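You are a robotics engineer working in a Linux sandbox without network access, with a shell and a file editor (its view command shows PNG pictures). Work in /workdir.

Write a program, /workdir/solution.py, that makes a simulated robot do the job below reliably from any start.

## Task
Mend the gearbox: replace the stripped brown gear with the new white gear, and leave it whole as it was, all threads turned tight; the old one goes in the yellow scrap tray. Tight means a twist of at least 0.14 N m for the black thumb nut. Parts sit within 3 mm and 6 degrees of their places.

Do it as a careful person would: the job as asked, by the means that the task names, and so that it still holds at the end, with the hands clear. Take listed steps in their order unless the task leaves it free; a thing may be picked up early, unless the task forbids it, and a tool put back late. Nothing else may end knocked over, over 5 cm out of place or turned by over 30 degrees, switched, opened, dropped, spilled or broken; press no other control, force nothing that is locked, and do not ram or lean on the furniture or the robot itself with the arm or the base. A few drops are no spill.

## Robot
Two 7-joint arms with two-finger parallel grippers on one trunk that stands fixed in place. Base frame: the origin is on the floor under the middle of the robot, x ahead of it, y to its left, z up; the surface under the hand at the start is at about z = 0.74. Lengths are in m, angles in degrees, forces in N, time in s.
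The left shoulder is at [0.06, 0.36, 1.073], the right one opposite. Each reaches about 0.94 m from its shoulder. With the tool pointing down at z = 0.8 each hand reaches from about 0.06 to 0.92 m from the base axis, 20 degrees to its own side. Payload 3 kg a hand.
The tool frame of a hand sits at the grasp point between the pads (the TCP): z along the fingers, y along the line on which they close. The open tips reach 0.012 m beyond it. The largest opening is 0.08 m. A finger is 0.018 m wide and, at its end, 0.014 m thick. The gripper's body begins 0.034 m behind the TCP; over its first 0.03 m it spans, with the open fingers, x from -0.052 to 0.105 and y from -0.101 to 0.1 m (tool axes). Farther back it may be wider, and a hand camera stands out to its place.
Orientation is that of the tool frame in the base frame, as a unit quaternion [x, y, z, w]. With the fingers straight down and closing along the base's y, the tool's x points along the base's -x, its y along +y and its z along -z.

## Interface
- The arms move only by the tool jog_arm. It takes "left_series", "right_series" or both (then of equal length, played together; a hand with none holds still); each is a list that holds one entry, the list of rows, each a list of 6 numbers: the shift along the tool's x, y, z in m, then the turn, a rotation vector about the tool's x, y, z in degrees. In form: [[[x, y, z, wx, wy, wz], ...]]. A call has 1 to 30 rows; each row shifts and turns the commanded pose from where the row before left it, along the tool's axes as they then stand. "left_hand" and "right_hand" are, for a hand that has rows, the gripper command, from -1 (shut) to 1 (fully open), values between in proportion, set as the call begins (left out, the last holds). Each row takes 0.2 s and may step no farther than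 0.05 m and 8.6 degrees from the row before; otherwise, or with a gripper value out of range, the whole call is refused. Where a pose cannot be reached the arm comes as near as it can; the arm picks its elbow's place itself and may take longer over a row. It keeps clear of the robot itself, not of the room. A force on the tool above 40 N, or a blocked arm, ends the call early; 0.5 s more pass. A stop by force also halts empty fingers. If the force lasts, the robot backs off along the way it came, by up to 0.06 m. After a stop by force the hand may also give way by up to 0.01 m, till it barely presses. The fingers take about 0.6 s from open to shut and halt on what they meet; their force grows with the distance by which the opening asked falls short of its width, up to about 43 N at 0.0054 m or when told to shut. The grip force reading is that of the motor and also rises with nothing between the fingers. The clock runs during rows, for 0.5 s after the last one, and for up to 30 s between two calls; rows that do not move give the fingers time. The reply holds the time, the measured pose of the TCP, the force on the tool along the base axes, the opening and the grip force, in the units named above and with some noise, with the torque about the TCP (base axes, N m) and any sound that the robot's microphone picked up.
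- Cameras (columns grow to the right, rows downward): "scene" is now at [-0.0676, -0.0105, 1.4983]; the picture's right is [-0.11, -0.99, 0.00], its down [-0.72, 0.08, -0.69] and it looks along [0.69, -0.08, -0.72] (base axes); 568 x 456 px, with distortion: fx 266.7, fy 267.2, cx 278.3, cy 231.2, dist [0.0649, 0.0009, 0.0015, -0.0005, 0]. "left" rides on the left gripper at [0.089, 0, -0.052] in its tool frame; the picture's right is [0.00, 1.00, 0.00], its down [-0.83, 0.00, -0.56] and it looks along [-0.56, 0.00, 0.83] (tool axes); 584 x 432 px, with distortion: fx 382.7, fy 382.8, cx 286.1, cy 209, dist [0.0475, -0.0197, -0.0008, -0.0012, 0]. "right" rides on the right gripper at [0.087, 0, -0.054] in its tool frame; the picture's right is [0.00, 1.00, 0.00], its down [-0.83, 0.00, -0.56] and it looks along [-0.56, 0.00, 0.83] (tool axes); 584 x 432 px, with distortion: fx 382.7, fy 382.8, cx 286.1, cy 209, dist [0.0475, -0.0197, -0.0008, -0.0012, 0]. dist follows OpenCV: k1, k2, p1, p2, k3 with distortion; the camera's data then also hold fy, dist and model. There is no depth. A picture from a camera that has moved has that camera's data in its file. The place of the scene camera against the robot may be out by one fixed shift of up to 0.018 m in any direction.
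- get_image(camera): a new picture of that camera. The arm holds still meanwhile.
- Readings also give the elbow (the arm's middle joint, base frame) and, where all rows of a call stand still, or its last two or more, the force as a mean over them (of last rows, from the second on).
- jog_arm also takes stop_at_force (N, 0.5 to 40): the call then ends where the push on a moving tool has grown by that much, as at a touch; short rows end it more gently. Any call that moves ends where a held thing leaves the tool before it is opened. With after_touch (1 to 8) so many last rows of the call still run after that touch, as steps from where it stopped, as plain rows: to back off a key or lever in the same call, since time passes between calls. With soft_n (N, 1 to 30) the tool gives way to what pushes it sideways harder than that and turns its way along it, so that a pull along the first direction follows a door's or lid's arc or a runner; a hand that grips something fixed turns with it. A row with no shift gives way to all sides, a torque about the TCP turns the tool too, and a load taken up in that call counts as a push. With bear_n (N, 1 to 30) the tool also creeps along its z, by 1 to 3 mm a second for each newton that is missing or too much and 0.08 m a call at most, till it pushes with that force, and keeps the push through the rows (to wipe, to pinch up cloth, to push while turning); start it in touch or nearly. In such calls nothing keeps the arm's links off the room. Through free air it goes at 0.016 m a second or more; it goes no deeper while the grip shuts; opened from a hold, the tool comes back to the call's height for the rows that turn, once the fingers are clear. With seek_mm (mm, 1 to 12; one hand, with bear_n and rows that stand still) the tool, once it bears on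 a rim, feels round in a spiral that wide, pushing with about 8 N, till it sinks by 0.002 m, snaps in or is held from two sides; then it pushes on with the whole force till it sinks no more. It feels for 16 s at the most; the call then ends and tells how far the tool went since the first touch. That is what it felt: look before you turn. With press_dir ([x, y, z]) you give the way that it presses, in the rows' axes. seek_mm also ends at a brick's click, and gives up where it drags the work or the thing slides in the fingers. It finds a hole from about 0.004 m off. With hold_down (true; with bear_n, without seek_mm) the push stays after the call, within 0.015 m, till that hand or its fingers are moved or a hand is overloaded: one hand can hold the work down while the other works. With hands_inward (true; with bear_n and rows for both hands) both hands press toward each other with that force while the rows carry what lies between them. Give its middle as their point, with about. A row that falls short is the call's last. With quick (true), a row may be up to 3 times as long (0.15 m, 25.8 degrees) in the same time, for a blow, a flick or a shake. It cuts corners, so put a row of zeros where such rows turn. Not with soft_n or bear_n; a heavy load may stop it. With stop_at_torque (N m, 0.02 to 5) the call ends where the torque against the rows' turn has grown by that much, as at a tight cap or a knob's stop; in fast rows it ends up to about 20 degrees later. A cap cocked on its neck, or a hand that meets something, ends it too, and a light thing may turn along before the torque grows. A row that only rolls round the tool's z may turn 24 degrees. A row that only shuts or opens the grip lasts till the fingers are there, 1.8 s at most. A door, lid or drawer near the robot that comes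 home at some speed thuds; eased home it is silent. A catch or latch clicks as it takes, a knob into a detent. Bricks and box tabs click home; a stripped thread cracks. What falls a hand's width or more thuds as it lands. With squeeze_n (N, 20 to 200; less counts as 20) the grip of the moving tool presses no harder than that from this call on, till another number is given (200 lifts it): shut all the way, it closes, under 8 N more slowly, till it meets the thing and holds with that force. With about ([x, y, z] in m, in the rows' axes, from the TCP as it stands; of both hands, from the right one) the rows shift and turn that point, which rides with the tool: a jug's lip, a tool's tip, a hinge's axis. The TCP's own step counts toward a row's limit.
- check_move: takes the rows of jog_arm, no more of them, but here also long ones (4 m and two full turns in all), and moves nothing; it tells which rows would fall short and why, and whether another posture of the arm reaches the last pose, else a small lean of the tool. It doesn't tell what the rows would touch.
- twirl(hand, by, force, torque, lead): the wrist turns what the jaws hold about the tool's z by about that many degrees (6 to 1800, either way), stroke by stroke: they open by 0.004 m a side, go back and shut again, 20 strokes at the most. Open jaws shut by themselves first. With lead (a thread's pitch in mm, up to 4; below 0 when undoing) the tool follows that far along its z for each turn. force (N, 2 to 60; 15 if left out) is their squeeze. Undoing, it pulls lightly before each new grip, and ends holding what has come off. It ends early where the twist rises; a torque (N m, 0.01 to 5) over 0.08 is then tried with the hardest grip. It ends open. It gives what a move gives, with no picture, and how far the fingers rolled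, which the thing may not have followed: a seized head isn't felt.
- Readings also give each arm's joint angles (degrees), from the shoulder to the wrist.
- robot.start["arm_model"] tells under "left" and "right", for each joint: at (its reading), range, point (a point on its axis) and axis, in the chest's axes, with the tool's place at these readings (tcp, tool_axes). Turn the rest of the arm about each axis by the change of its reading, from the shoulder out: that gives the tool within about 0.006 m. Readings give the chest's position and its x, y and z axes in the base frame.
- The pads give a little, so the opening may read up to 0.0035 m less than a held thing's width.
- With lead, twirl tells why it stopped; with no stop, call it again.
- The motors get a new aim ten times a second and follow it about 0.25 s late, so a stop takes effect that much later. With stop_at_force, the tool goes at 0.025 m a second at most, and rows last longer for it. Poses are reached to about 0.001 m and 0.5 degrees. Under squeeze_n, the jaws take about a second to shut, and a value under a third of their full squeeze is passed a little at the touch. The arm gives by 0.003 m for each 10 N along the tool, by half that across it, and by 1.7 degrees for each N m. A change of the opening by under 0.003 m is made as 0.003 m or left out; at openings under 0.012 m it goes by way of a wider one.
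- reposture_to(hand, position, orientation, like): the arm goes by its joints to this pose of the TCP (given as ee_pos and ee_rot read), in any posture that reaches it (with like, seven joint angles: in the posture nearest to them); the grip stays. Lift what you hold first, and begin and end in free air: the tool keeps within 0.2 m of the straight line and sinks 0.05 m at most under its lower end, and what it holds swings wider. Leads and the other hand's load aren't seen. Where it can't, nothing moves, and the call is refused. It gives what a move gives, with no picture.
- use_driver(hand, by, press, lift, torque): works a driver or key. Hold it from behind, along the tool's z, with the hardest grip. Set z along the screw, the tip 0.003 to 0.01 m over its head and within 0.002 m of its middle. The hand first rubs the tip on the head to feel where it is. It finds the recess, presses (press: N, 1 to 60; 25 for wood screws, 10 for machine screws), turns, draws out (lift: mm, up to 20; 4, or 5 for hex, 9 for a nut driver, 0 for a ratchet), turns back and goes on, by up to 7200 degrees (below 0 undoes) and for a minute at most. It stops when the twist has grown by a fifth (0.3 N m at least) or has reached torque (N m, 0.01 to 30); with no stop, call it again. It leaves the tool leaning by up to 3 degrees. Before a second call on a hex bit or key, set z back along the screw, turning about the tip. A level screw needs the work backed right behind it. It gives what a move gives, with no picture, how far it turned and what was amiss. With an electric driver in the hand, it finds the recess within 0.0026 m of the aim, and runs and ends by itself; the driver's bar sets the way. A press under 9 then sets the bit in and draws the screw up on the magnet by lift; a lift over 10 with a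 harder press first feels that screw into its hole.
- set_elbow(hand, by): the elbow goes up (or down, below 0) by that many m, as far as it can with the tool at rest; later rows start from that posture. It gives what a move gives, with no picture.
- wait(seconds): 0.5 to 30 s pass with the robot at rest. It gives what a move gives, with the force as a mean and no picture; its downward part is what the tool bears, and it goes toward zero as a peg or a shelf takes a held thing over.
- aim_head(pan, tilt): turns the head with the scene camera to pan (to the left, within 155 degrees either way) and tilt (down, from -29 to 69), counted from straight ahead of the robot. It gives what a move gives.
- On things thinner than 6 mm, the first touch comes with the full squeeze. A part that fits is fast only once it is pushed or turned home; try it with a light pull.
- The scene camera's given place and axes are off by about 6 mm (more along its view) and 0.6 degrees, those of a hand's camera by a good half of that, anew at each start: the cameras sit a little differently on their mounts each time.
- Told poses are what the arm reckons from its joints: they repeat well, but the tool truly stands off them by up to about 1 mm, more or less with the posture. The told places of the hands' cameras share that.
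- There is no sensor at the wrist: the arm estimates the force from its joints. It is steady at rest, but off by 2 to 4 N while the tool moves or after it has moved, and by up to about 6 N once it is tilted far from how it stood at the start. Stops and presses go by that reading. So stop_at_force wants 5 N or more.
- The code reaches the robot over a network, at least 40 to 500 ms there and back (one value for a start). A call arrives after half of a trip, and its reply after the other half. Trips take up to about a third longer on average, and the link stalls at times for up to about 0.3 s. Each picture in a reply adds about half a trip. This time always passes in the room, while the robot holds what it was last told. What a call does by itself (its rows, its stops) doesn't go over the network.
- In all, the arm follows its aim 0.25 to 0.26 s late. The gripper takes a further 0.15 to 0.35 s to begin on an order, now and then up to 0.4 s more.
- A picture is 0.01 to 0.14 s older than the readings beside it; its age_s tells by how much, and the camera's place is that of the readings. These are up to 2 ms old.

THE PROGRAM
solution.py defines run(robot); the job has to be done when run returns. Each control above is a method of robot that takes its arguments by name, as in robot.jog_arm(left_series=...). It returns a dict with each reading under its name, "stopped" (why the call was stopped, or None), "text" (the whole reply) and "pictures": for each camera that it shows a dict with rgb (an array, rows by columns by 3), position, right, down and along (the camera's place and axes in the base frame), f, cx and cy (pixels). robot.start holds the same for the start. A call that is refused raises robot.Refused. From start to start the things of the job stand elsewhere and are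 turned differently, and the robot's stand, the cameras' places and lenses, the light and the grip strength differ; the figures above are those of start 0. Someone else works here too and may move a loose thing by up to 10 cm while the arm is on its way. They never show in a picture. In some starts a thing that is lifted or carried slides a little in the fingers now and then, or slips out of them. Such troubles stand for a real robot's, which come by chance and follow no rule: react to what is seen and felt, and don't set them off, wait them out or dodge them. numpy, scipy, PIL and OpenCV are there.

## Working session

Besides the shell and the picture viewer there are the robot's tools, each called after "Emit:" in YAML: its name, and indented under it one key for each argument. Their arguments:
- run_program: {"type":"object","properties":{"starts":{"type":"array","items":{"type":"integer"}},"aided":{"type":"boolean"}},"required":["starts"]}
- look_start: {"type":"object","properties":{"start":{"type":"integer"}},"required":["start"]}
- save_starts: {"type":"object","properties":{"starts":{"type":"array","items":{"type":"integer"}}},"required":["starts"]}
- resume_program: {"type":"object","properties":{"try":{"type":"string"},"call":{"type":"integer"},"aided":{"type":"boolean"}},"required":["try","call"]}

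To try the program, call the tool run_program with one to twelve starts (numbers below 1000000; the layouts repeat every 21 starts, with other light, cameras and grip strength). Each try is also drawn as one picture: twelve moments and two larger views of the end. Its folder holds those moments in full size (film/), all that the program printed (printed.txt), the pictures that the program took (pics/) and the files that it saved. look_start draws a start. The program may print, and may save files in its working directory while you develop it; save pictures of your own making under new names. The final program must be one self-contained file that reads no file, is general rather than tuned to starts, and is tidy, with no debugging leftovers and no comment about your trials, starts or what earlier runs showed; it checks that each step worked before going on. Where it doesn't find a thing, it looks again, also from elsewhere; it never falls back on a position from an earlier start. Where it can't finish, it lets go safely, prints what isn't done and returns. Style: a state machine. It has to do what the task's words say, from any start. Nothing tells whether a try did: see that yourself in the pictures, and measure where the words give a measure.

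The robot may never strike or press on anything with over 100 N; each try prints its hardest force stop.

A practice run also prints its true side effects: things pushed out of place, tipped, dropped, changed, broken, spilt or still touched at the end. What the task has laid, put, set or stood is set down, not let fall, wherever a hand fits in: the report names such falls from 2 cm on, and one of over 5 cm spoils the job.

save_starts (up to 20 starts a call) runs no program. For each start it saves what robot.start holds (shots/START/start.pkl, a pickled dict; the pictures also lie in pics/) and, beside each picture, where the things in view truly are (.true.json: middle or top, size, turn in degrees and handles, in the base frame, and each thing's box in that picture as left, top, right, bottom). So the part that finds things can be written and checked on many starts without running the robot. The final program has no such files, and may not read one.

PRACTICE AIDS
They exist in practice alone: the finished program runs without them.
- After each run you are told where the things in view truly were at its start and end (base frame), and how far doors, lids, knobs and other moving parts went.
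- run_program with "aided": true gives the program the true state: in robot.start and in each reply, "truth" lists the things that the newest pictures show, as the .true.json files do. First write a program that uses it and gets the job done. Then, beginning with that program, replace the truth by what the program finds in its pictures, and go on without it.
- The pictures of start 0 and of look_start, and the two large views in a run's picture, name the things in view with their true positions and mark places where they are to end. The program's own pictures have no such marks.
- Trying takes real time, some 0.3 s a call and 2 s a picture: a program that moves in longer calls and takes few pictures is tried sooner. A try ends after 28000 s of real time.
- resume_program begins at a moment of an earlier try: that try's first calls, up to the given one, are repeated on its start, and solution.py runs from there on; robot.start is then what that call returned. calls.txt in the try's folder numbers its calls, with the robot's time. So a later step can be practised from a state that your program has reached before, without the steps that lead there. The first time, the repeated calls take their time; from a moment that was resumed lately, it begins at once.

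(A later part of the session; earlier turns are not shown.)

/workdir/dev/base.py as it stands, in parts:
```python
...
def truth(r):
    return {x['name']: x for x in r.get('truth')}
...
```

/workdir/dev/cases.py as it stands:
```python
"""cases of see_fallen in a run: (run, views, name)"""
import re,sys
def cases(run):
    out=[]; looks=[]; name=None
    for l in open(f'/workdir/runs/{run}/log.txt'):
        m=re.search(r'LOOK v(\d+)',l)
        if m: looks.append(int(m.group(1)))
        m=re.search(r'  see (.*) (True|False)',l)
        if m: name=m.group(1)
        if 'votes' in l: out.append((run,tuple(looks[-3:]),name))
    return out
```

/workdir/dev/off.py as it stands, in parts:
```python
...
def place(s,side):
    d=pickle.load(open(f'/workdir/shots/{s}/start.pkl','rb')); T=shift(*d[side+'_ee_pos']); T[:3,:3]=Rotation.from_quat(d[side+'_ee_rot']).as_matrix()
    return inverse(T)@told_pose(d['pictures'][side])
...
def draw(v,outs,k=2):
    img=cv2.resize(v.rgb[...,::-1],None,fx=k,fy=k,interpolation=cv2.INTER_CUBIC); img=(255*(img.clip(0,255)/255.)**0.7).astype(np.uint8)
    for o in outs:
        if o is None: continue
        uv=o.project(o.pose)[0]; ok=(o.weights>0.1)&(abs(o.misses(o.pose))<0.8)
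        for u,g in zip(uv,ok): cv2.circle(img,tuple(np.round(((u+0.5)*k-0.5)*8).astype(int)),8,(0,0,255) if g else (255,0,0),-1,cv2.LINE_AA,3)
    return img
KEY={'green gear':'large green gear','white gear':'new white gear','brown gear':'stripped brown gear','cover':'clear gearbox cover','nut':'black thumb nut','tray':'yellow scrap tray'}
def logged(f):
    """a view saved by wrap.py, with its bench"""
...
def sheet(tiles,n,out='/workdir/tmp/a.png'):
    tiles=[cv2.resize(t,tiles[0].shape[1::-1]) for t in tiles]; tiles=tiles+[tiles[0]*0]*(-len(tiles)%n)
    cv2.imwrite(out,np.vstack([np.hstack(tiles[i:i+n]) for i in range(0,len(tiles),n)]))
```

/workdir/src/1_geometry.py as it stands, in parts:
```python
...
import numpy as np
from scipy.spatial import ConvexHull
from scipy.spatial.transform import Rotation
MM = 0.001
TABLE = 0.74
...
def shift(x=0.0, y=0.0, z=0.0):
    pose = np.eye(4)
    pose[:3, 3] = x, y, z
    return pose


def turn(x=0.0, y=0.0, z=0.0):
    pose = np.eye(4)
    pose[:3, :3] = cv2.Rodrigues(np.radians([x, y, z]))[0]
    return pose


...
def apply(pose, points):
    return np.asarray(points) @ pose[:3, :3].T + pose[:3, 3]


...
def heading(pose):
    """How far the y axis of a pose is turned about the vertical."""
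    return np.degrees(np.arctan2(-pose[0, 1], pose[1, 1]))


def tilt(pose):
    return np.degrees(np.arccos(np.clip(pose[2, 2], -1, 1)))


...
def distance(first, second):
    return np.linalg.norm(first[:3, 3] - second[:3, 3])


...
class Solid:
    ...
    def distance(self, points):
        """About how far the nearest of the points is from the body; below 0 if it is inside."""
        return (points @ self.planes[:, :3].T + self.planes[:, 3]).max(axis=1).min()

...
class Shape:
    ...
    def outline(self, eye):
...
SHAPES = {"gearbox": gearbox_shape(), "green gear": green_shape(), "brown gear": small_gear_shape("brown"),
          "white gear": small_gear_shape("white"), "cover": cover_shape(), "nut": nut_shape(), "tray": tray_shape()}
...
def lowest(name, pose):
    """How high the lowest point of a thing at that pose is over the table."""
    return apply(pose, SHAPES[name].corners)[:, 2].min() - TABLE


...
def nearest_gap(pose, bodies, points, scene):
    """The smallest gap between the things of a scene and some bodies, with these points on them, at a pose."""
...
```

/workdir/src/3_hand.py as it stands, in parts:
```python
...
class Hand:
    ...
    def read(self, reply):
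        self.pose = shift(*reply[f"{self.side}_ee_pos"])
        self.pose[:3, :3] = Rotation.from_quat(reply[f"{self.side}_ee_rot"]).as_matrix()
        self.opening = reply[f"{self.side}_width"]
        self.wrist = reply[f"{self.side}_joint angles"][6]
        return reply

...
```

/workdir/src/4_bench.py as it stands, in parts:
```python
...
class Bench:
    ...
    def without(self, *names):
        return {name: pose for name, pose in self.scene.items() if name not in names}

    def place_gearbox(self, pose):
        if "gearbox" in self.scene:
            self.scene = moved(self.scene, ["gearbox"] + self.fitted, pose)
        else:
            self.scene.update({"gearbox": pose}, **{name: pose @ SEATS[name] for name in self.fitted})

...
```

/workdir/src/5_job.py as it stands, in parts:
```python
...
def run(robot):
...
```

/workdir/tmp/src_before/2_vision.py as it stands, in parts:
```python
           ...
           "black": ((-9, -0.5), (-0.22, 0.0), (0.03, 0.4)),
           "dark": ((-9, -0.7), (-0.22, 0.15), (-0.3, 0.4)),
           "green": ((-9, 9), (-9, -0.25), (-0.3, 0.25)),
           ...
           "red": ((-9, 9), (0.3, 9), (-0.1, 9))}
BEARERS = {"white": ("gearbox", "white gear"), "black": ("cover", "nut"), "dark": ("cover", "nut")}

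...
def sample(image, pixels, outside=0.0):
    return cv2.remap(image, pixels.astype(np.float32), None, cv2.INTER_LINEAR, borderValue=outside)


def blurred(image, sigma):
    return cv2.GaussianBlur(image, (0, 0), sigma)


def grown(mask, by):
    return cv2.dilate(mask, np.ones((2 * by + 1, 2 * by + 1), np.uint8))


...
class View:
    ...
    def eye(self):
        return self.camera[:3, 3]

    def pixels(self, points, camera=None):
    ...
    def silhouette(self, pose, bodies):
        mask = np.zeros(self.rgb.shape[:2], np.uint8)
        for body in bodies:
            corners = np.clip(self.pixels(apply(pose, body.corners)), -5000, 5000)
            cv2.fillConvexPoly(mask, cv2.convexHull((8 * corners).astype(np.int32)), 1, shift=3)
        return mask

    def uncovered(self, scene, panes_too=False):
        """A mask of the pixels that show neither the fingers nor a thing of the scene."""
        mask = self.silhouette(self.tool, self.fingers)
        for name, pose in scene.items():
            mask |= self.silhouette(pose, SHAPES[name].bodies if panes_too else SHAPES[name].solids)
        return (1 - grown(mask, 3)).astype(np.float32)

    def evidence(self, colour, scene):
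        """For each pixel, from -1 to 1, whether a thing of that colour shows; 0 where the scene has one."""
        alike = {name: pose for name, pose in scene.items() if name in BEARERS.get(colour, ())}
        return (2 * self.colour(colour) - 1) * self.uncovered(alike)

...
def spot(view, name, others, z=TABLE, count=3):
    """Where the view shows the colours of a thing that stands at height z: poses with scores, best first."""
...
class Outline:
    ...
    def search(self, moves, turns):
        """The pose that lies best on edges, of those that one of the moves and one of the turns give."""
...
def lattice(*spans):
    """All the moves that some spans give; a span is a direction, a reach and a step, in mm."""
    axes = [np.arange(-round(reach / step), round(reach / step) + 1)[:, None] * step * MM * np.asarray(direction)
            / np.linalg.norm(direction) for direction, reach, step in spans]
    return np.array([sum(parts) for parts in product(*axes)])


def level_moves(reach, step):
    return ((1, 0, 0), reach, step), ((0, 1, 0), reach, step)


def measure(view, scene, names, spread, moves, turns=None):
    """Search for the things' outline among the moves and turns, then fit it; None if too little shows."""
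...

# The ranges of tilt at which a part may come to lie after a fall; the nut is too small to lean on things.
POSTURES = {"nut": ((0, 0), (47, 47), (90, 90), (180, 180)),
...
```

View /workdir/tmp/a.png

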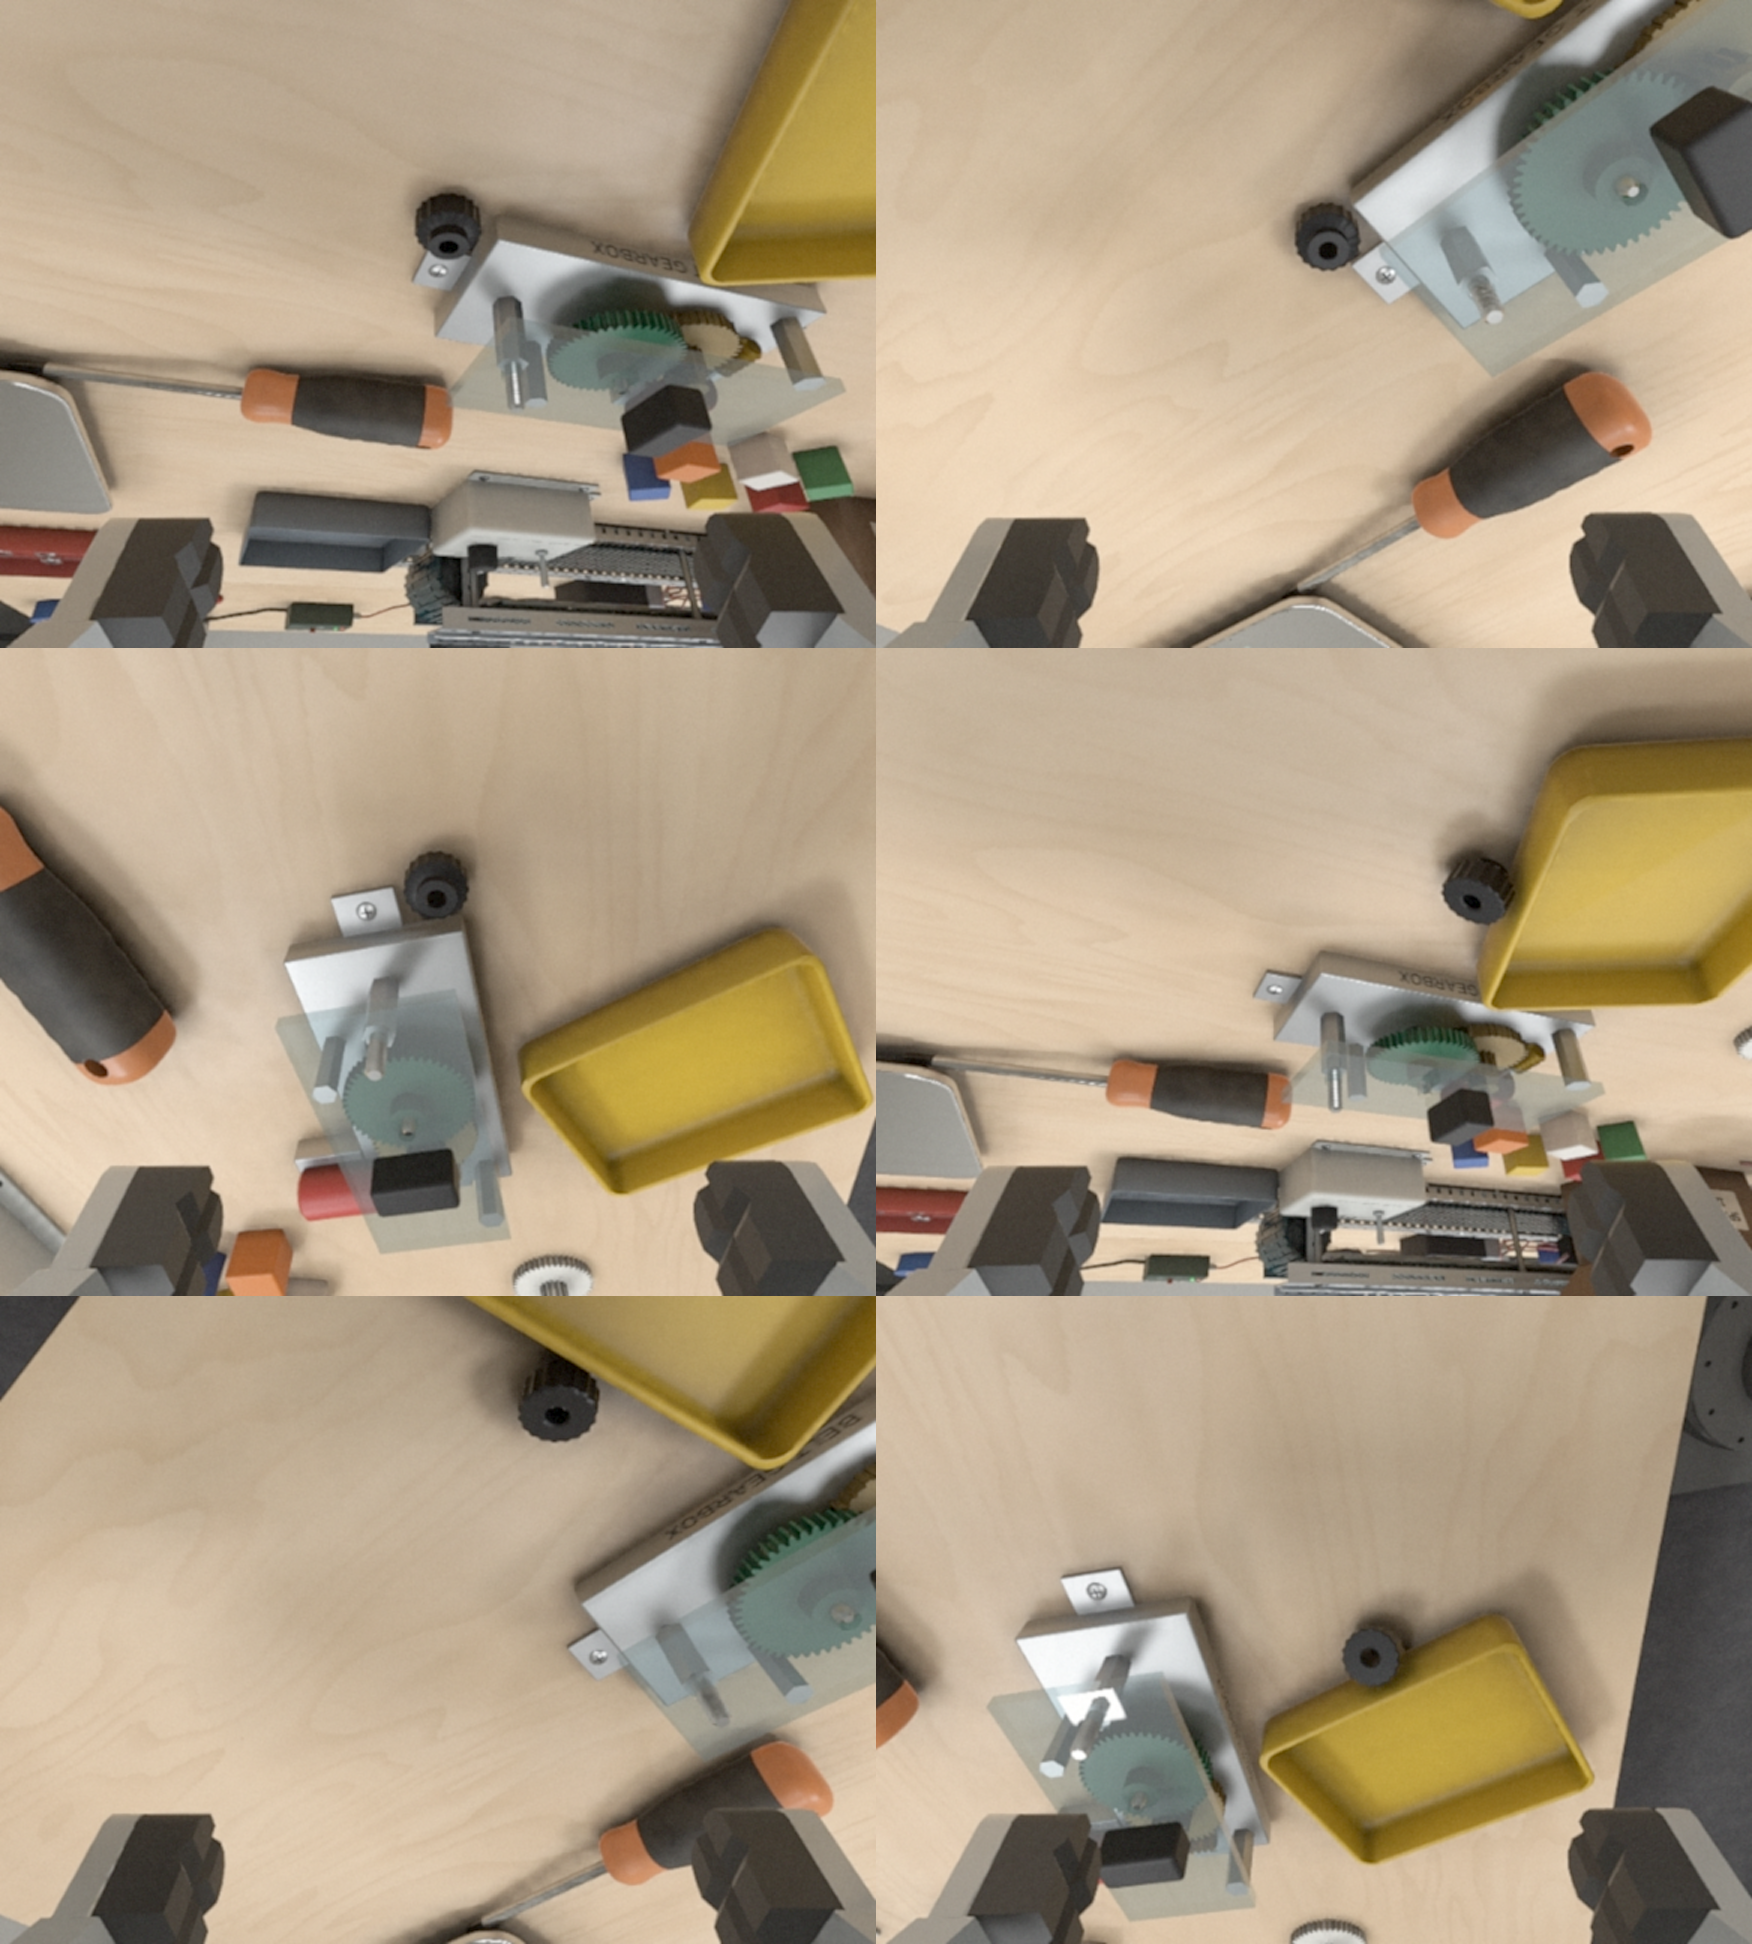

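```bash
cd /workdir && python - <<'EOF'
p='src/2_vision.py'; s=open(p).read()
i=s.index("# The ranges of tilt at which")
s=s[:i]+'''# The ranges of tilt at which a part may come to lie after a fall.
POSTURES = {"nut": ((0, 0), (20, 48), (88, 92), (180, 180)),
            "cover": ((0, 45),),
            "green gear": ((0, 30), (30, 90)),
            "brown gear": ((0, 45), (45, 135), (135, 180)),
            "white gear": ((0, 45), (45, 135), (135, 180))}


class Silhouettes:
    """Several views of a place, in which a part may lie in any posture, on other things too."""

    def __init__(self, views, name, others, place):
        self.views, self.name, self.others, self.shape = views, name, others, SHAPES[name]
        colour = self.shape.patches[0][0]
        self.images = [view.evidence(colour, others) for view in views]
        corners = np.vstack([solid.corners for solid in self.shape.solids])
        self.middle, self.yaw = corners.mean(axis=0), heading(place)
        self.radius = np.ptp(corners, axis=0).max() / 2 * views[0].focal[0] / distance(views[0].camera, place)
        places = [*place[:2, 3], TABLE + 0.03] + lattice(*level_moves(60, 3), ((0, 0, 1), 27, 3)).reshape(41, -1, 3)
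        votes = np.min([sample(blurred(image, self.radius / 2) - blurred(image, self.radius), view.pixels(places))
                        for view, image in zip(views, self.images)], axis=0)
        self.blob, self.votes = places.reshape(-1, 3)[votes.argmax()], votes.max()

    def masks(self, pose):
        return [view.silhouette(pose, self.shape.solids) for view in self.views]

    def score(self, pose):
        """How well the part at that pose fills its colour and rests on something."""
        filled = np.mean([cv2.sumElems(cv2.copyTo(image, mask))[0] for image, mask in zip(self.images, self.masks(pose))])
        gap = min(lowest(self.name, pose), nearest_gap(pose, self.shape.bodies, self.shape.corners, self.others))
        return filled / (2.4 * self.radius ** 2) - 0.06 * min(abs(gap) / (4 * MM), 1)

    def climb(self, towards, low, high):
        """The best pose near the blob with a tilt in that range and in about that direction."""
        def pose(values):
            (x, y, z), (way, lean, spin) = self.blob + values[:3] * MM, values[3:]
            attitude = turn(z=way) @ turn(y=np.clip(lean, low, high)) @ turn(z=self.yaw + spin - way)
            return shift(x, y, z) @ attitude @ shift(*-self.middle)

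        values = np.array([0, 0, 0, towards, (low + high) / 2, 0])
        for size in (1.0, 0.4):
            simplex = values + size * np.eye(7, 6) * [4, 4, 4, 25, 15, 25]
            values = minimize(lambda values: -self.score(pose(values)), values, method="Nelder-Mead",
                              options={"initial_simplex": simplex, "maxfev": 110}).x
        return pose(values)

    def sharpness(self, pose):
        """How well the part's outline at about that pose lies on the edges in the views."""
        scene, moves = {**self.others, self.name: pose}, lattice(*level_moves(1.5, 0.5))
        outlines = [measure(view, scene, [self.name], [1, 1, 1, 2, 2, 5], moves) for view in self.views]
        return np.mean([outline.quality if outline else 0.0 for outline in outlines])

    def fit(self):
        """The part's pose; None if the views show no patch of its colour and shape."""
        if self.votes < 0.1:
            return None
        poses = [self.climb(towards, low, high) for low, high in POSTURES[self.name]
                 for towards in range(0, 360, 45 if high > low else 360)]
        pose = max(poses, key=lambda pose: self.score(pose) + 0.5 * self.sharpness(pose))
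        masks = self.masks(pose)
        bands = [grown(mask, 8) - grown(mask, 2) for mask in masks]
        inside, outside = (np.mean([cv2.mean(image, mask)[0] for image, mask in zip(self.images, areas)])
                           for areas in (masks, bands))
        self.info = f'votes {self.votes:.2f} in {inside:.2f} out {outside:.2f} sharp {self.sharpness(pose):.2f}'
        self.last = pose
        return pose if inside > 0.55 and outside < -0.5 else None
'''
s=s.replace('''"dark": ((-9, -0.7), (-0.22, 0.15), (-0.3, 0.4))''','''"dark": ((-9, -0.9), (-0.22, 0.15), (-0.3, 0.4))''')
s=s.replace('''        return (2 * self.colour(colour) - 1) * self.uncovered(alike)''','''        match = self.colour(colour)
        if colour == "black":       # black flanks take on the hue of what they mirror
            match = np.maximum(match, self.colour("dark"))
        return (2 * match - 1) * self.uncovered(alike)''')
s=s.replace(', "dark": ("cover", "nut")}','}')
open(p,'w').write(s)
p='src/1_geometry.py'; s=open(p).read()
s=s.replace("from scipy.spatial import ConvexHull","from scipy.optimize import minimize\nfrom scipy.spatial import ConvexHull")
open(p,'w').write(s)
EOF
cat > dev/t37.py <<'EOF'
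exec(open('/workdir/dev/off.py').read())
from cases import cases
def case(run,ns,name):
    vs=[logged(f'/workdir/runs/{run}/v{n:03d}.pkl') for n in ns]; b=vs[0].bench
    t=[v.truth[KEY[name]] for v in vs if KEY[name] in v.truth]; t=t[0] if t else dict(centre=[0,0,0],tilt=-1)
    guess=shift(*vs[1].tool[:2,3],TABLE)@turn(z=heading(b.scene[name]))
    t0=time.time(); S=Silhouettes(vs,name,b.without(name),guess); ok=S.fit() is not None; p=getattr(S,'last',None)
    far=np.linalg.norm(guess[:2,3]-t['centre'][:2])*1000
    if p is None: print(run,ns,name,f'far {far:.0f} no blob {S.votes:.2f}'); return []
    c=SHAPES[name].corners; m=apply(p,(c.min(0)+c.max(0))/2)
    print(run[:3],ns[0],name,f'far {far:.0f}',ok,S.info,'err',((m-t['centre'])*1000).round(1),'tilt',round(tilt(p)),t['tilt'],f'{time.time()-t0:.1f}s',flush=True)
    tiles=[]
    for v,e in zip(vs,S.images):
        k=2; img=draw(v,[],k)
        cs=cv2.findContours(cv2.resize((e>0).astype(np.uint8),None,fx=k,fy=k),cv2.RETR_LIST,cv2.CHAIN_APPROX_NONE)[0]; cv2.drawContours(img,cs,-1,(255,0,0),1)
        for s in SHAPES[name].bodies: cv2.polylines(img,[cv2.convexHull((v.pixels(apply(p,s.corners))*k+0.5).astype(np.int32))],True,(0,0,255),1)
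        u=np.clip(v.pixels(m)*k,0,[1168,864]).astype(int); im=cv2.copyMakeBorder(img,300,300,300,300,0); r={'cover':280,'nut':80}.get(name,150)
        tiles.append(cv2.resize(im[u[1]+300-r:u[1]+300+r,u[0]+300-r:u[0]+300+r],(150,150) if name=='nut' else (250,250)))
    return tiles if far<80 else []
if __name__=='__main__':
    from multiprocessing import Pool
    cv2.setNumThreads(1)
    with Pool(2) as P: T=sum(P.starmap(case,eval(sys.argv[1]),1),[])
    sheet(T,12 if T[0].shape[0]==150 else 6)
EOF
cd dev; export OMP_NUM_THREADS=1 OPENBLAS_NUM_THREADS=1; time python t37.py "cases('026_start300')[:10]+cases('027_start300')+cases('028_start301')" 2>&1 | sort -s -k1,1 -k2,2n
```

```text
026 3 nut far 1 True votes 0.88 in 0.94 out -0.95 sharp 0.79 err [-0.8 -0.1 -0.7] tilt 0 0 4.4s
026 8 nut far 0 True votes 0.90 in 0.92 out -0.99 sharp 0.82 err [ 0.1 -0.  -0.5] tilt 0 0 4.4s
026 12 nut far 11 True votes 0.86 in 0.88 out -0.99 sharp 0.61 err [-0.3 -0.6 -1. ] tilt 45 47 4.1s
026 16 nut far 27 True votes 0.84 in 0.94 out -1.00 sharp 0.82 err [ 0.4 -0.5 -0.5] tilt 180 180 4.2s
026 20 nut far 5 True votes 0.89 in 0.89 out -0.99 sharp 0.75 err [ 0.2 -0.8 -0.7] tilt 88 90 3.8s
026 24 nut far 7 True votes 0.76 in 0.86 out -0.91 sharp 0.64 err [-0.4  0.2 -0.6] tilt 38 48 4.4s
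026 28 nut far 14 True votes 0.89 in 0.91 out -0.99 sharp 0.69 err [-0.  -0.3 -0.5] tilt 92 90 4.2s
026 32 nut far 3 True votes 0.90 in 0.93 out -0.99 sharp 0.82 err [ 0.2 -0.3 -0.7] tilt 0 0 4.2s
026 36 nut far 10 True votes 0.90 in 0.90 out -0.99 sharp 0.64 err [ 0.3 -0.1 -1.9] tilt 34 47 4.2s
026 40 nut far 17 True votes 0.90 in 0.86 out -1.00 sharp 0.72 err [ 0.3 -0.4 -0.6] tilt 88 90 4.1s
027 3 nut far 31 True votes 0.86 in 0.89 out -0.95 sharp 0.65 err [-0.6  0.3 -0.8] tilt 88 90 4.5s
027 7 nut far 2 True votes 0.90 in 0.93 out -0.99 sharp 0.80 err [ 0.3 -0.  -1.1] tilt 0 0 4.0s
027 12 nut far 174 False votes 0.28 in -0.48 out -0.96 sharp 0.26 err [120.   99.8   1. ] tilt 92 90 4.5s
027 17 nut far 230 False votes 0.50 in 0.99 out 0.32 sharp 0.19 err [211.4  46.3  13.8] tilt 20 90 3.7s
027 21 nut far 230 False votes 0.51 in 1.00 out 0.38 sharp 0.21 err [215.5  13.3  11.4] tilt 0 90 3.6s
027 26 nut far 229 False votes 0.51 in 0.99 out 0.39 sharp 0.21 err [217.1  12.3   9.4] tilt 21 90 3.4s
027 32 nut far 232 False votes 0.51 in 0.99 out 0.32 sharp 0.21 err [210.9  45.2  18.7] tilt 180 90 3.8s
027 43 nut far 3 True votes 0.85 in 0.68 out -0.89 sharp 0.57 err [-0.4  0.7 -0.5] tilt 88 90 4.4s
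027 47 nut far 5 True votes 0.85 in 0.65 out -0.90 sharp 0.53 err [-0.7  0.7 -0.3] tilt 88 90 4.4s
027 51 nut far 5 True votes 0.85 in 0.65 out -0.90 sharp 0.50 err [-0.6  0.5 -0.5] tilt 88 90 4.3s
028 2 nut far 29 True votes 0.65 in 0.77 out -0.67 sharp 0.64 err [-0.9  0.1 -0.1] tilt 92 90 5.6s
028 6 nut far 3 True votes 0.90 in 0.93 out -1.00 sharp 0.79 err [ 0.2  0.6 -0.4] tilt 180 180 3.9s
028 10 nut far 8 True votes 0.85 in 0.87 out -0.91 sharp 0.69 err [-0.9  0.9 -0.9] tilt 88 90 3.9s
028 14 nut far 1 True votes 0.91 in 0.92 out -1.00 sharp 0.77 err [-0.   0.2 -0.4] tilt 180 180 4.0s
028 18 nut far 7 True votes 0.86 in 0.91 out -0.90 sharp 0.69 err [-0.8  0.9 -0.9] tilt 90 90 4.0s
028 22 nut far 7 True votes 0.89 in 0.91 out -0.88 sharp 0.65 err [-1.4  0.8 -0.2] tilt 48 47 4.0s
028 26 nut far 1 True votes 0.87 in 0.92 out -0.91 sharp 0.79 err [-0.9  0.1 -1.2] tilt 0 0 3.9s
028 31 nut far 25 True votes 0.62 in 0.93 out -0.89 sharp 0.81 err [-0.6 -0.1 -0.3] tilt 0 0 5.3s
028 35 nut far 0 True votes 0.87 in 0.94 out -0.90 sharp 0.80 err [-0.9  0.1 -0.5] tilt 0 0 5.1s
028 40 nut far 25 False votes 0.49 in 0.98 out -0.39 sharp 0.77 err [-0.5 -0.2 -0.2] tilt 0 0 5.7s
028 44 nut far 2 True votes 0.88 in 0.92 out -0.95 sharp 0.77 err [-0.8  0.7 -1.1] tilt 0 0 4.3s
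028 49 nut far 7 True votes 0.62 in 0.87 out -0.75 sharp 0.67 err [-0.8 -0.4  0.1] tilt 0 0 5.8s
028 53 nut far 0 True votes 0.87 in 0.95 out -0.89 sharp 0.79 err [-0.8 -0.5 -0.9] tilt 0 0 5.2s
028 58 nut far 36 True votes 0.53 in 0.91 out -0.64 sharp 0.76 err [-0.8 -0.  -0.3] tilt 0 0 5.3s
028 62 nut far 0 True votes 0.87 in 0.94 out -0.89 sharp 0.81 err [-0.6 -0.6 -0.7] tilt 0 0 5.2s
028 67 nut far 3 True votes 0.72 in 0.99 out -0.54 sharp 0.77 err [ 0.   0.9 -0.3] tilt 180 180 5.5s
028 72 nut far 53 True votes 0.65 in 0.94 out -0.53 sharp 0.63 err [-1.2 -0.1 -0.3] tilt 29 34 5.7s
028 77 nut far 218 False votes 0.50 in 0.98 out 0.49 sharp 0.22 err [187.4 -33.8  16.9] tilt 20 34 4.0s
028 81 nut far 212 False votes 0.49 in 1.00 out 0.40 sharp 0.26 err [192.8 -62.2  13.1] tilt 0 34 3.7s
028 86 nut far 217 False votes 0.51 in 0.98 out 0.50 sharp 0.20 err [187.1 -34.9  16.8] tilt 20 34 3.7s
028 91 nut far 205 False votes 0.48 in 1.00 out 0.41 sharp 0.25 err [194.  -64.2  10.6] tilt 20 34 3.6s
028 101 nut far 279 False votes 0.10 in -0.10 out -0.51 sharp 0.19 err [ 314.7  174.1 -170.3] tilt 92 34 3.3s
028 116 nut far 108 False votes 0.42 in 0.36 out -0.47 sharp 0.17 err [120.1  86.3   2.9] tilt 48 34 4.4s
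028 120 nut far 127 False votes 0.52 in 0.30 out -0.48 sharp 0.27 err [117.8  84.7   3.7] tilt 88 34 5.3s
028 125 nut far 81 False votes 0.37 in 0.55 out -0.28 sharp 0.39 err [63.4 26.1  1.4] tilt 92 34 5.4s
028 130 nut far 279 False votes 0.11 in -0.18 out -0.80 sharp 0.33 err [232.4 152.8 -15.4] tilt 48 34 3.5s
028 134 nut far 54 True votes 0.64 in 0.94 out -0.56 sharp 0.45 err [ 0.9 -0.4 -0. ] tilt 46 34 5.6s
028 139 nut far 212 False votes 0.49 in 0.99 out 0.39 sharp 0.26 err [194.8 -64.4  10.5] tilt 20 34 3.6s
028 143 nut far 217 False votes 0.51 in 0.99 out 0.55 sharp 0.24 err [187.7 -45.9  16.8] tilt 20 34 3.9s
028 148 nut far 217 False votes 0.49 in 0.98 out 0.55 sharp 0.19 err [187.3 -42.8  17. ] tilt 20 34 3.7s
028 153 nut far 205 False votes 0.50 in 1.00 out 0.40 sharp 0.25 err [194.4 -64.4  10.5] tilt 20 34 3.6s
028 163 nut far 281 False votes 0.11 in -0.20 out -0.77 sharp 0.34 err [232.7 154.8 -17.1] tilt 48 34 3.5s
028 178 nut far 108 False votes 0.42 in 0.36 out -0.50 sharp 0.22 err [119.7  85.8   3.7] tilt 48 34 4.8s
028 182 nut far 124 False votes 0.50 in 0.37 out -0.55 sharp 0.29 err [117.9  84.6   6.3] tilt 48 34 5.1s
028_start301 (109, 110, 111) nut far 210 no blob 0.00
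028_start301 (171, 172, 173) nut far 209 no blob 0.00
028_start301 (188, 189, 190) nut far 351 no blob 0.03
real	2m1.172s
user	3m55.803s
sys	0m3.044s
```

View /workdir/tmp/a.png

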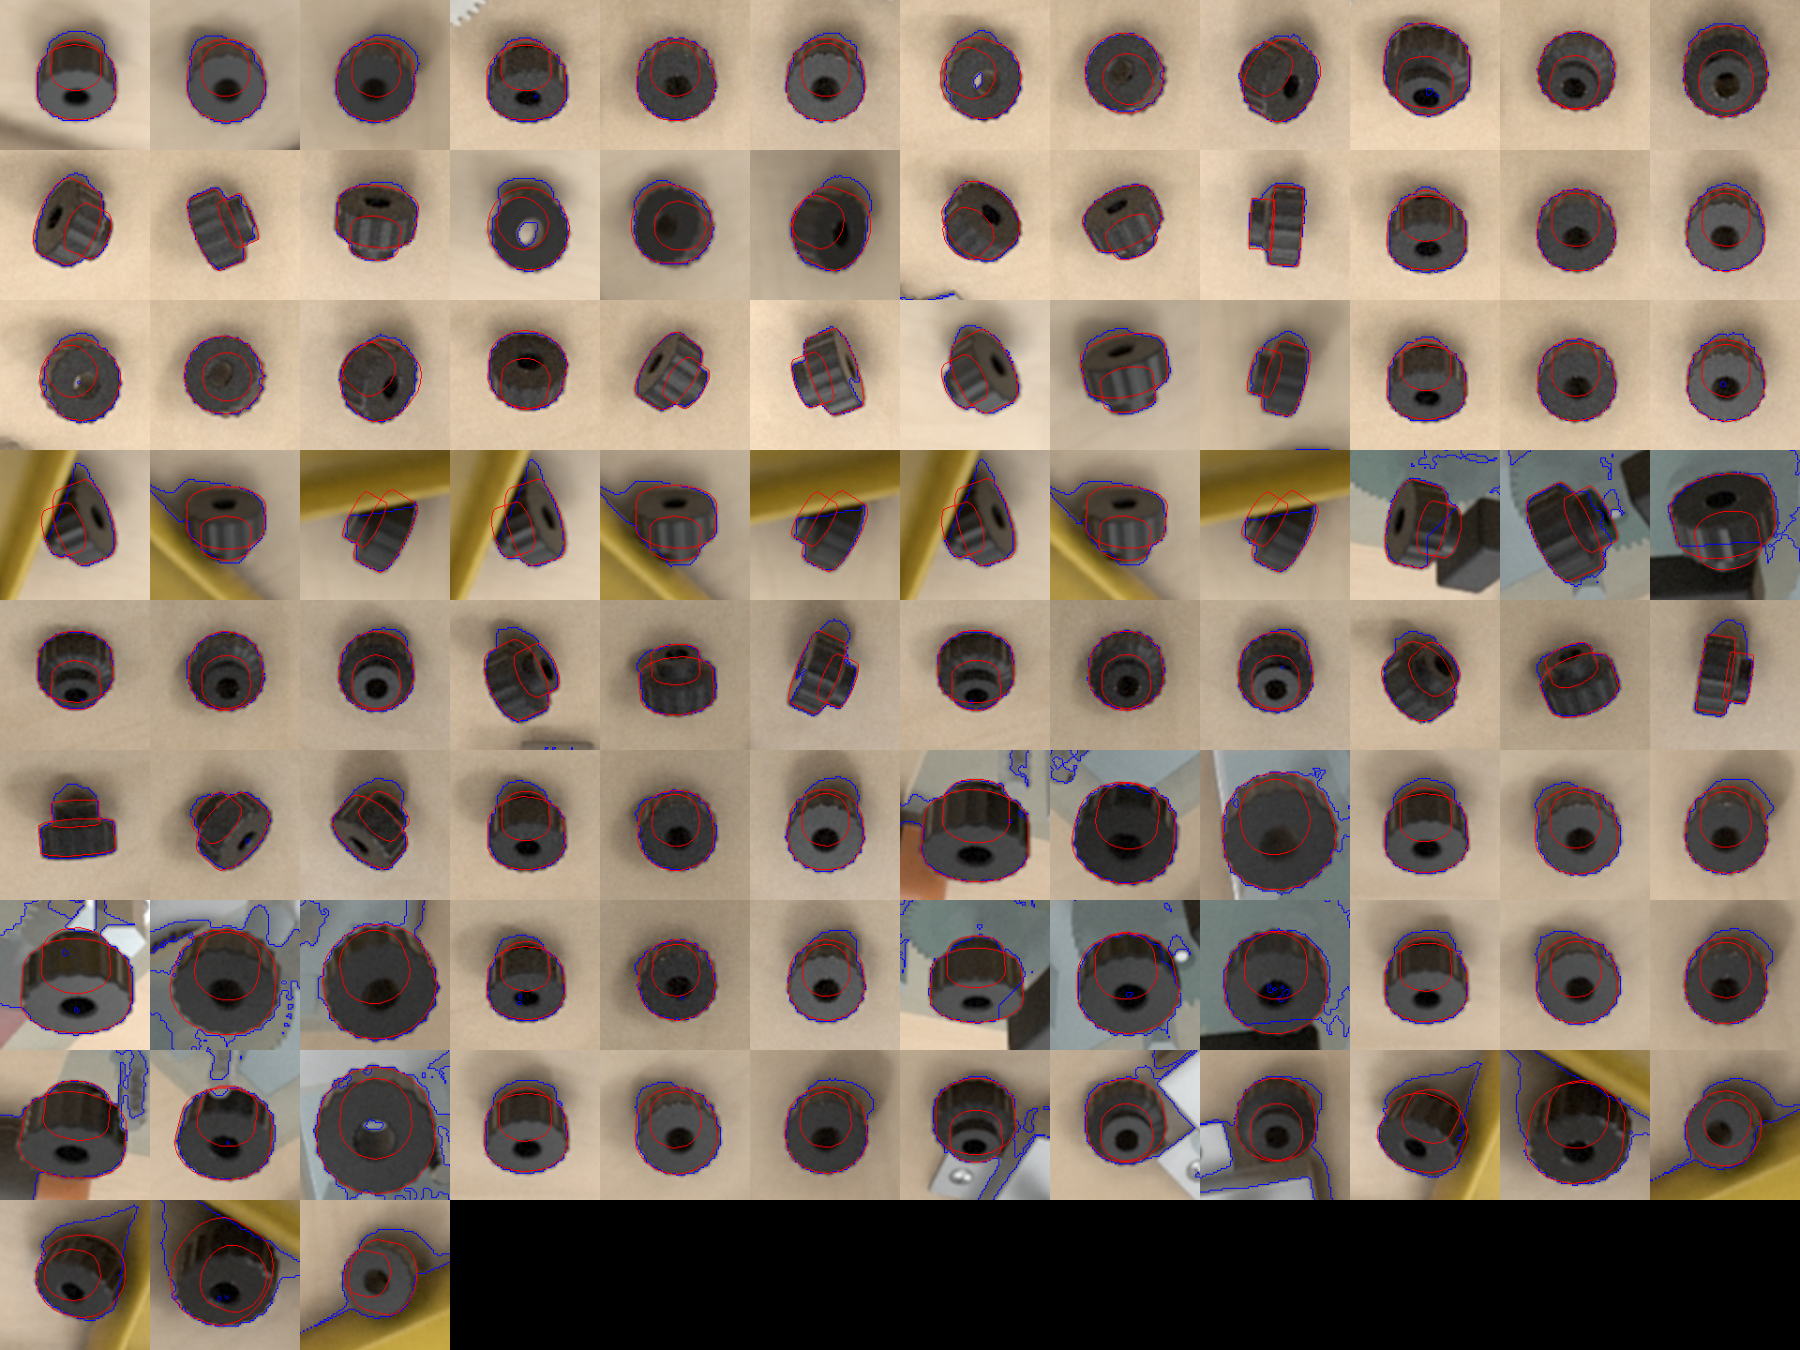

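```bash
cd /workdir && python - <<'EOF'
p='src/2_vision.py'; s=open(p).read()
i=s.index("        pose = max(poses, key=lambda pose: self.score")
s=s[:i]+'''        pose = max(poses, key=lambda pose: self.score(pose) + 0.5 * self.sharpness(pose))
        return pose if self.contrast(pose) + self.sharpness(pose) > 0.95 else None
'''
s=s.replace('''    def fit(self):
''','''    def contrast(self, pose):
        """Up to 1, how much more of the part's colour shows within its silhouettes than round them."""
        return np.mean([cv2.mean(image, mask)[0] - cv2.mean(image, grown(mask, 8) - grown(mask, 2))[0]
                        for image, mask in zip(self.images, self.masks(pose))]) / 2

    def fit(self):
''')
open(p,'w').write(s)
s=open('dev/t37.py').read()
s=s.replace("def case(run,ns,name):","_c=Silhouettes.contrast\ndef _cc(S,p):\n    r=_c(S,p); S.last=p; S.info=f'votes {S.votes:.2f} contrast {r:.2f} sharp {S.sharpness(p):.2f}'; return r\nSilhouettes.contrast=_cc\ndef case(run,ns,name):")
s=s.replace("    t=[v.truth","""    if ns[0]==4 and name=='cover':
        later=[logged(f'/workdir/runs/{run}/v{n:03d}.pkl') for n in range(7,12)]
        h=[l.hand for l in later if l.hand.side==vs[0].hand.side][0]; b.place_gearbox(h.gearbox)
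        for v in vs: v.hand.mount=h.mount
    t=[v.truth""")
open('dev/t37.py','w').write(s)
EOF
for r in 023 024 025; do echo == $r; grep -E "LOOK|DROP" runs/${r}_start300/log.txt | cut -c1-90 | head -24; done
cat > dev/t38.py <<'EOF'
exec(open('/workdir/dev/off.py').read())
import re
for run in sys.argv[1:]:
  for l in open(f'/workdir/runs/{run}/log.txt'):
    m=re.search(r'LOOK v(\d+) \w+ \(\S+ \S+ (\S+)',l)
    if m and float(m.group(2))>200:
        v=logged(f'/workdir/runs/{run}/v{m.group(1)}.pkl'); t=v.truth.get(KEY['nut'])
        if t: print(m.group(1),t['tilt'],[(round(s,2),int(np.linalg.norm(p[:2,3]-t['centre'][:2])*1000)) for p,s in spot(v,'nut',v.bench.without('nut'),count=6)])
EOF
python dev/t38.py 027_start300 028_start301
```

```text
== 023
 328.4 #2     LOOK v001 right (557.0 81.1 81.1 h41.6 t0.5) load None
 347.3 #10    LOOK v002 right (580.0 -320.7 240.9 h-0.0 t0.2) load None
 349.7 #12    LOOK v003 right (620.6 -319.7 109.8 h3.9 t0.3) load None
 352.4 #14    LOOK v004 right (607.0 -328.6 82.9 h3.6 t0.2) load None
 368.9 #22    LOOK v005 right (581.8 -320.7 241.2 h0.3 t0.1) load None
 371.3 #24    LOOK v006 right (618.9 -319.5 109.3 h3.8 t0.2) load None
 373.5 #26    LOOK v007 right (613.6 -334.8 82.7 h2.7 t0.3) load None
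 394.2 #34    LOOK v008 right (530.2 158.6 240.1 h0.0 t0.2) load None
 401.9 #37    LOOK v009 left (569.9 160.8 108.9 h-21.5 t0.2) load None
 404.1 #39    LOOK v010 left (571.1 175.6 81.5 h-19.8 t0.2) load None
 421.4 #47    LOOK v011 left (590.1 110.4 239.5 h0.0 t0.3) load None
 423.8 #49    LOOK v012 left (630.4 110.1 110.2 h-23.7 t0.4) load None
 426.9 #51    LOOK v013 left (570.2 -80.2 82.6 h-30.6 t0.4) load None
 444.5 #59    LOOK v014 left (560.3 -79.5 240.5 h0.3 t0.2) load None
 447.0 #61    LOOK v015 left (615.6 -84.2 109.4 h-38.8 t0.3) load None
 450.2 #63    LOOK v016 left (615.1 -83.9 110.8 h-98.6 t0.3) load None
 454.7 #65    LOOK v017 left (614.7 -84.3 108.5 h21.0 t0.3) load None
 462.2 #68    LOOK v018 right (700.0 -204.8 82.5 h-0.0 t0.2) load None
 478.9 #76    LOOK v019 right (661.0 -220.7 240.3 h-0.0 t0.1) load None
 481.1 #78    LOOK v020 right (700.1 -219.1 139.8 h12.1 t0.4) load None
 484.3 #80    LOOK v021 right (712.2 -214.1 82.0 h0.4 t0.2) load None
 500.4 #88    LOOK v022 right (650.7 -220.3 240.0 h-0.1 t0.1) load None
 502.6 #90    LOOK v023 right (690.1 -219.3 140.6 h12.6 t0.2) load None
 505.7 #92    LOOK v024 right (686.2 -186.4 81.6 h0.1 t0.4) load None
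== 024
 328.1 #2     LOOK v001 right (699.0 -204.6 82.3 h0.1 t0.3) load None
 345.2 #10    LOOK v002 right (660.7 -218.4 240.7 h-0.1 t0.4) load None
 347.3 #12    LOOK v003 right (700.8 -220.4 140.3 h12.0 t0.3) load None
 349.9 #14    LOOK v004 right (700.3 -187.1 81.9 h0.5 t0.2) load None
 365.7 #22    LOOK v005 right (649.9 -220.0 239.4 h-0.0 t0.1) load None
 367.8 #24    LOOK v006 right (689.6 -219.9 139.7 h12.3 t0.4) load None
 370.4 #26    LOOK v007 right (702.1 -194.4 82.6 h0.2 t0.4) load None
 386.5 #34    LOOK v008 right (649.9 -220.6 240.0 h0.1 t0.1) load None
 388.7 #36    LOOK v009 right (690.2 -219.8 140.3 h12.7 t0.3) load None
 391.8 #38    LOOK v010 right (690.4 -191.1 82.1 h-0.7 t0.2) load None
 408.2 #46    LOOK v011 right (650.7 -219.3 240.8 h0.4 t0.5) load None
 410.4 #48    LOOK v012 right (690.3 -220.1 140.0 h12.3 t0.2) load None
 413.7 #50    LOOK v013 right (570.0 -80.3 81.9 h38.7 t0.2) load None
 430.7 #58    LOOK v014 right (560.9 -79.5 240.3 h0.1 t0.4) load None
 433.1 #60    LOOK v015 right (599.7 -79.8 109.8 h27.4 t0.2) load None
 435.7 #62    LOOK v016 right (621.5 -74.3 82.4 h6.8 t0.3) load None
 453.1 #70    LOOK v017 right (560.2 -79.2 241.3 h-0.2 t0.2) load None
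 455.9 #72    LOOK v018 right (698.1 -123.7 110.5 h20.5 t0.1) load None
 459.0 #74    LOOK v019 right (696.9 -124.0 109.2 h-39.7 t0.1) load None
 463.6 #76    LOOK v020 right (696.9 -124.2 110.7 h80.3 t0.3) load None
 466.7 #78    LOOK v021 right (557.1 81.5 82.3 h41.8 t0.2) load None
 484.1 #86    LOOK v022 right (549.8 -80.1 241.0 h0.2 t0.2) load None
 486.5 #88    LOOK v023 right (589.8 -79.7 109.6 h27.7 t0.2) load None
 489.0 #90    LOOK v024 right (606.8 -87.6 82.3 h6.6 t0.1) load None
== 025
015 90 [(0.89, 455), (0.75, 228), (0.74, 429), (0.73, 213), (0.7, 412), (0.62, 415)]
024 90 [(0.9, 2), (0.78, 224), (0.76, 227), (0.33, 152), (0.3, 208), (0.19, 288)]
029 90 [(0.95, 1), (0.87, 467), (0.74, 212), (0.73, 414), (0.71, 212), (0.69, 430)]
030 90 [(0.88, 450), (0.78, 212), (0.77, 502), (0.74, 476), (0.74, 425), (0.74, 651)]
035 90 [(0.77, 223), (0.59, 398), (0.59, 499), (0.57, 585), (0.52, 531), (0.45, 385)]
036 90 [(0.89, 461), (0.75, 212), (0.74, 518), (0.72, 234), (0.69, 89), (0.68, 427)]
037 90 [(1.0, 1), (0.86, 438), (0.78, 215), (0.78, 508), (0.77, 228), (0.74, 424)]
038 90 [(0.76, 212), (0.66, 213), (0.65, 240), (0.64, 235), (0.61, 569), (0.6, 333)]
039 90 [(0.79, 723), (0.77, 772), (0.72, 646), (0.71, 736), (0.68, 562), (0.61, 578)]
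040 90 [(0.89, 453), (0.78, 504), (0.75, 228), (0.73, 213), (0.73, 429), (0.71, 412)]
041 90 [(0.92, 2), (0.78, 224), (0.75, 227), (0.33, 152), (0.32, 208), (0.19, 286)]
075 34 [(0.99, 3), (0.86, 423), (0.74, 390), (0.73, 183), (0.7, 197), (0.68, 390)]
084 34 [(1.0, 0), (0.87, 416), (0.77, 468), (0.73, 388), (0.73, 184), (0.72, 392)]
089 34 [(1.0, 2), (0.79, 408), (0.77, 72), (0.75, 395), (0.72, 206), (0.72, 197)]
094 34 [(0.98, 0), (0.78, 319), (0.75, 210), (0.72, 201), (0.62, 329), (0.48, 189)]
095 34 [(0.77, 195), (0.75, 405), (0.71, 209), (0.68, 451), (0.67, 183), (0.64, 215)]
096 34 [(0.87, 409), (0.8, 189), (0.75, 502), (0.74, 418), (0.74, 219), (0.69, 341)]
097 34 [(0.71, 426), (0.66, 515), (0.66, 452), (0.64, 443), (0.64, 343), (0.63, 552)]
098 34 [(0.89, 395), (0.79, 217), (0.77, 491), (0.76, 198), (0.73, 343), (0.72, 387)]
099 34 [(0.8, 821), (0.79, 641), (0.74, 687), (0.72, 342), (0.67, 565), (0.63, 514)]
104 34 [(0.99, 3), (0.86, 423), (0.73, 183), (0.73, 390), (0.71, 388), (0.65, 448)]
105 34 [(0.98, 0), (0.87, 416), (0.8, 470), (0.73, 392), (0.73, 184), (0.71, 390)]
106 34 [(1.0, 2), (0.81, 73), (0.79, 408), (0.75, 395), (0.73, 197), (0.72, 206)]
107 34 [(0.98, 0), (0.8, 316), (0.75, 209), (0.73, 201), (0.59, 327), (0.58, 399)]
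112 34 [(0.76, 195), (0.75, 407), (0.71, 209), (0.67, 449), (0.65, 185), (0.64, 215)]
113 34 [(0.86, 409), (0.8, 501), (0.79, 189), (0.77, 416), (0.73, 469), (0.72, 219)]
114 34 [(0.76, 512), (0.72, 455), (0.68, 343), (0.66, 426), (0.63, 443), (0.6, 524)]
123 34 [(0.89, 395), (0.76, 209), (0.74, 387), (0.73, 494), (0.73, 80), (0.71, 274)]
128 34 [(0.81, 820), (0.8, 640), (0.72, 342), (0.67, 565), (0.63, 525), (0.62, 545)]
137 34 [(0.99, 3), (0.87, 423), (0.75, 390), (0.73, 183), (0.71, 385), (0.7, 197)]
146 34 [(0.99, 2), (0.86, 418), (0.81, 469), (0.73, 184), (0.72, 392), (0.71, 387)]
151 34 [(1.0, 2), (0.79, 408), (0.75, 72), (0.75, 395), (0.72, 206), (0.72, 197)]
156 34 [(0.98, 0), (0.79, 317), (0.76, 210), (0.7, 189), (0.59, 327), (0.56, 399)]
157 34 [(0.76, 195), (0.76, 405), (0.71, 209), (0.69, 183), (0.66, 449), (0.64, 215)]
158 34 [(0.87, 411), (0.8, 469), (0.8, 420), (0.79, 189), (0.74, 502), (0.73, 219)]
159 34 [(0.76, 512), (0.71, 423), (0.66, 343), (0.64, 526), (0.64, 455), (0.64, 445)]
160 34 [(0.89, 395), (0.76, 210), (0.75, 488), (0.73, 387), (0.69, 343), (0.66, 283)]
161 34 [(0.82, 640), (0.79, 821), (0.72, 341), (0.68, 691), (0.68, 565), (0.62, 509)]
166 34 [(1.0, 0), (0.86, 423), (0.75, 390), (0.75, 448), (0.73, 183), (0.7, 197)]
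167 34 [(0.99, 2), (0.87, 416), (0.79, 471), (0.73, 184), (0.73, 390), (0.69, 389)]
168 34 [(1.0, 2), (0.8, 408), (0.76, 395), (0.72, 206), (0.7, 197), (0.67, 185)]
169 34 [(0.98, 0), (0.8, 316), (0.74, 210), (0.72, 201), (0.59, 328), (0.54, 189)]
174 34 [(0.75, 195), (0.75, 401), (0.72, 209), (0.67, 447), (0.67, 183), (0.64, 215)]
175 34 [(0.87, 409), (0.81, 470), (0.78, 191), (0.78, 501), (0.75, 418), (0.73, 219)]
176 34 [(0.78, 455), (0.74, 512), (0.69, 343), (0.66, 424), (0.65, 447), (0.6, 527)]
185 34 [(0.89, 395), (0.79, 217), (0.76, 198), (0.75, 490), (0.73, 387), (0.7, 342)]
186 34 [(0.83, 640), (0.79, 822), (0.72, 342), (0.67, 565), (0.63, 518), (0.61, 536)]
```

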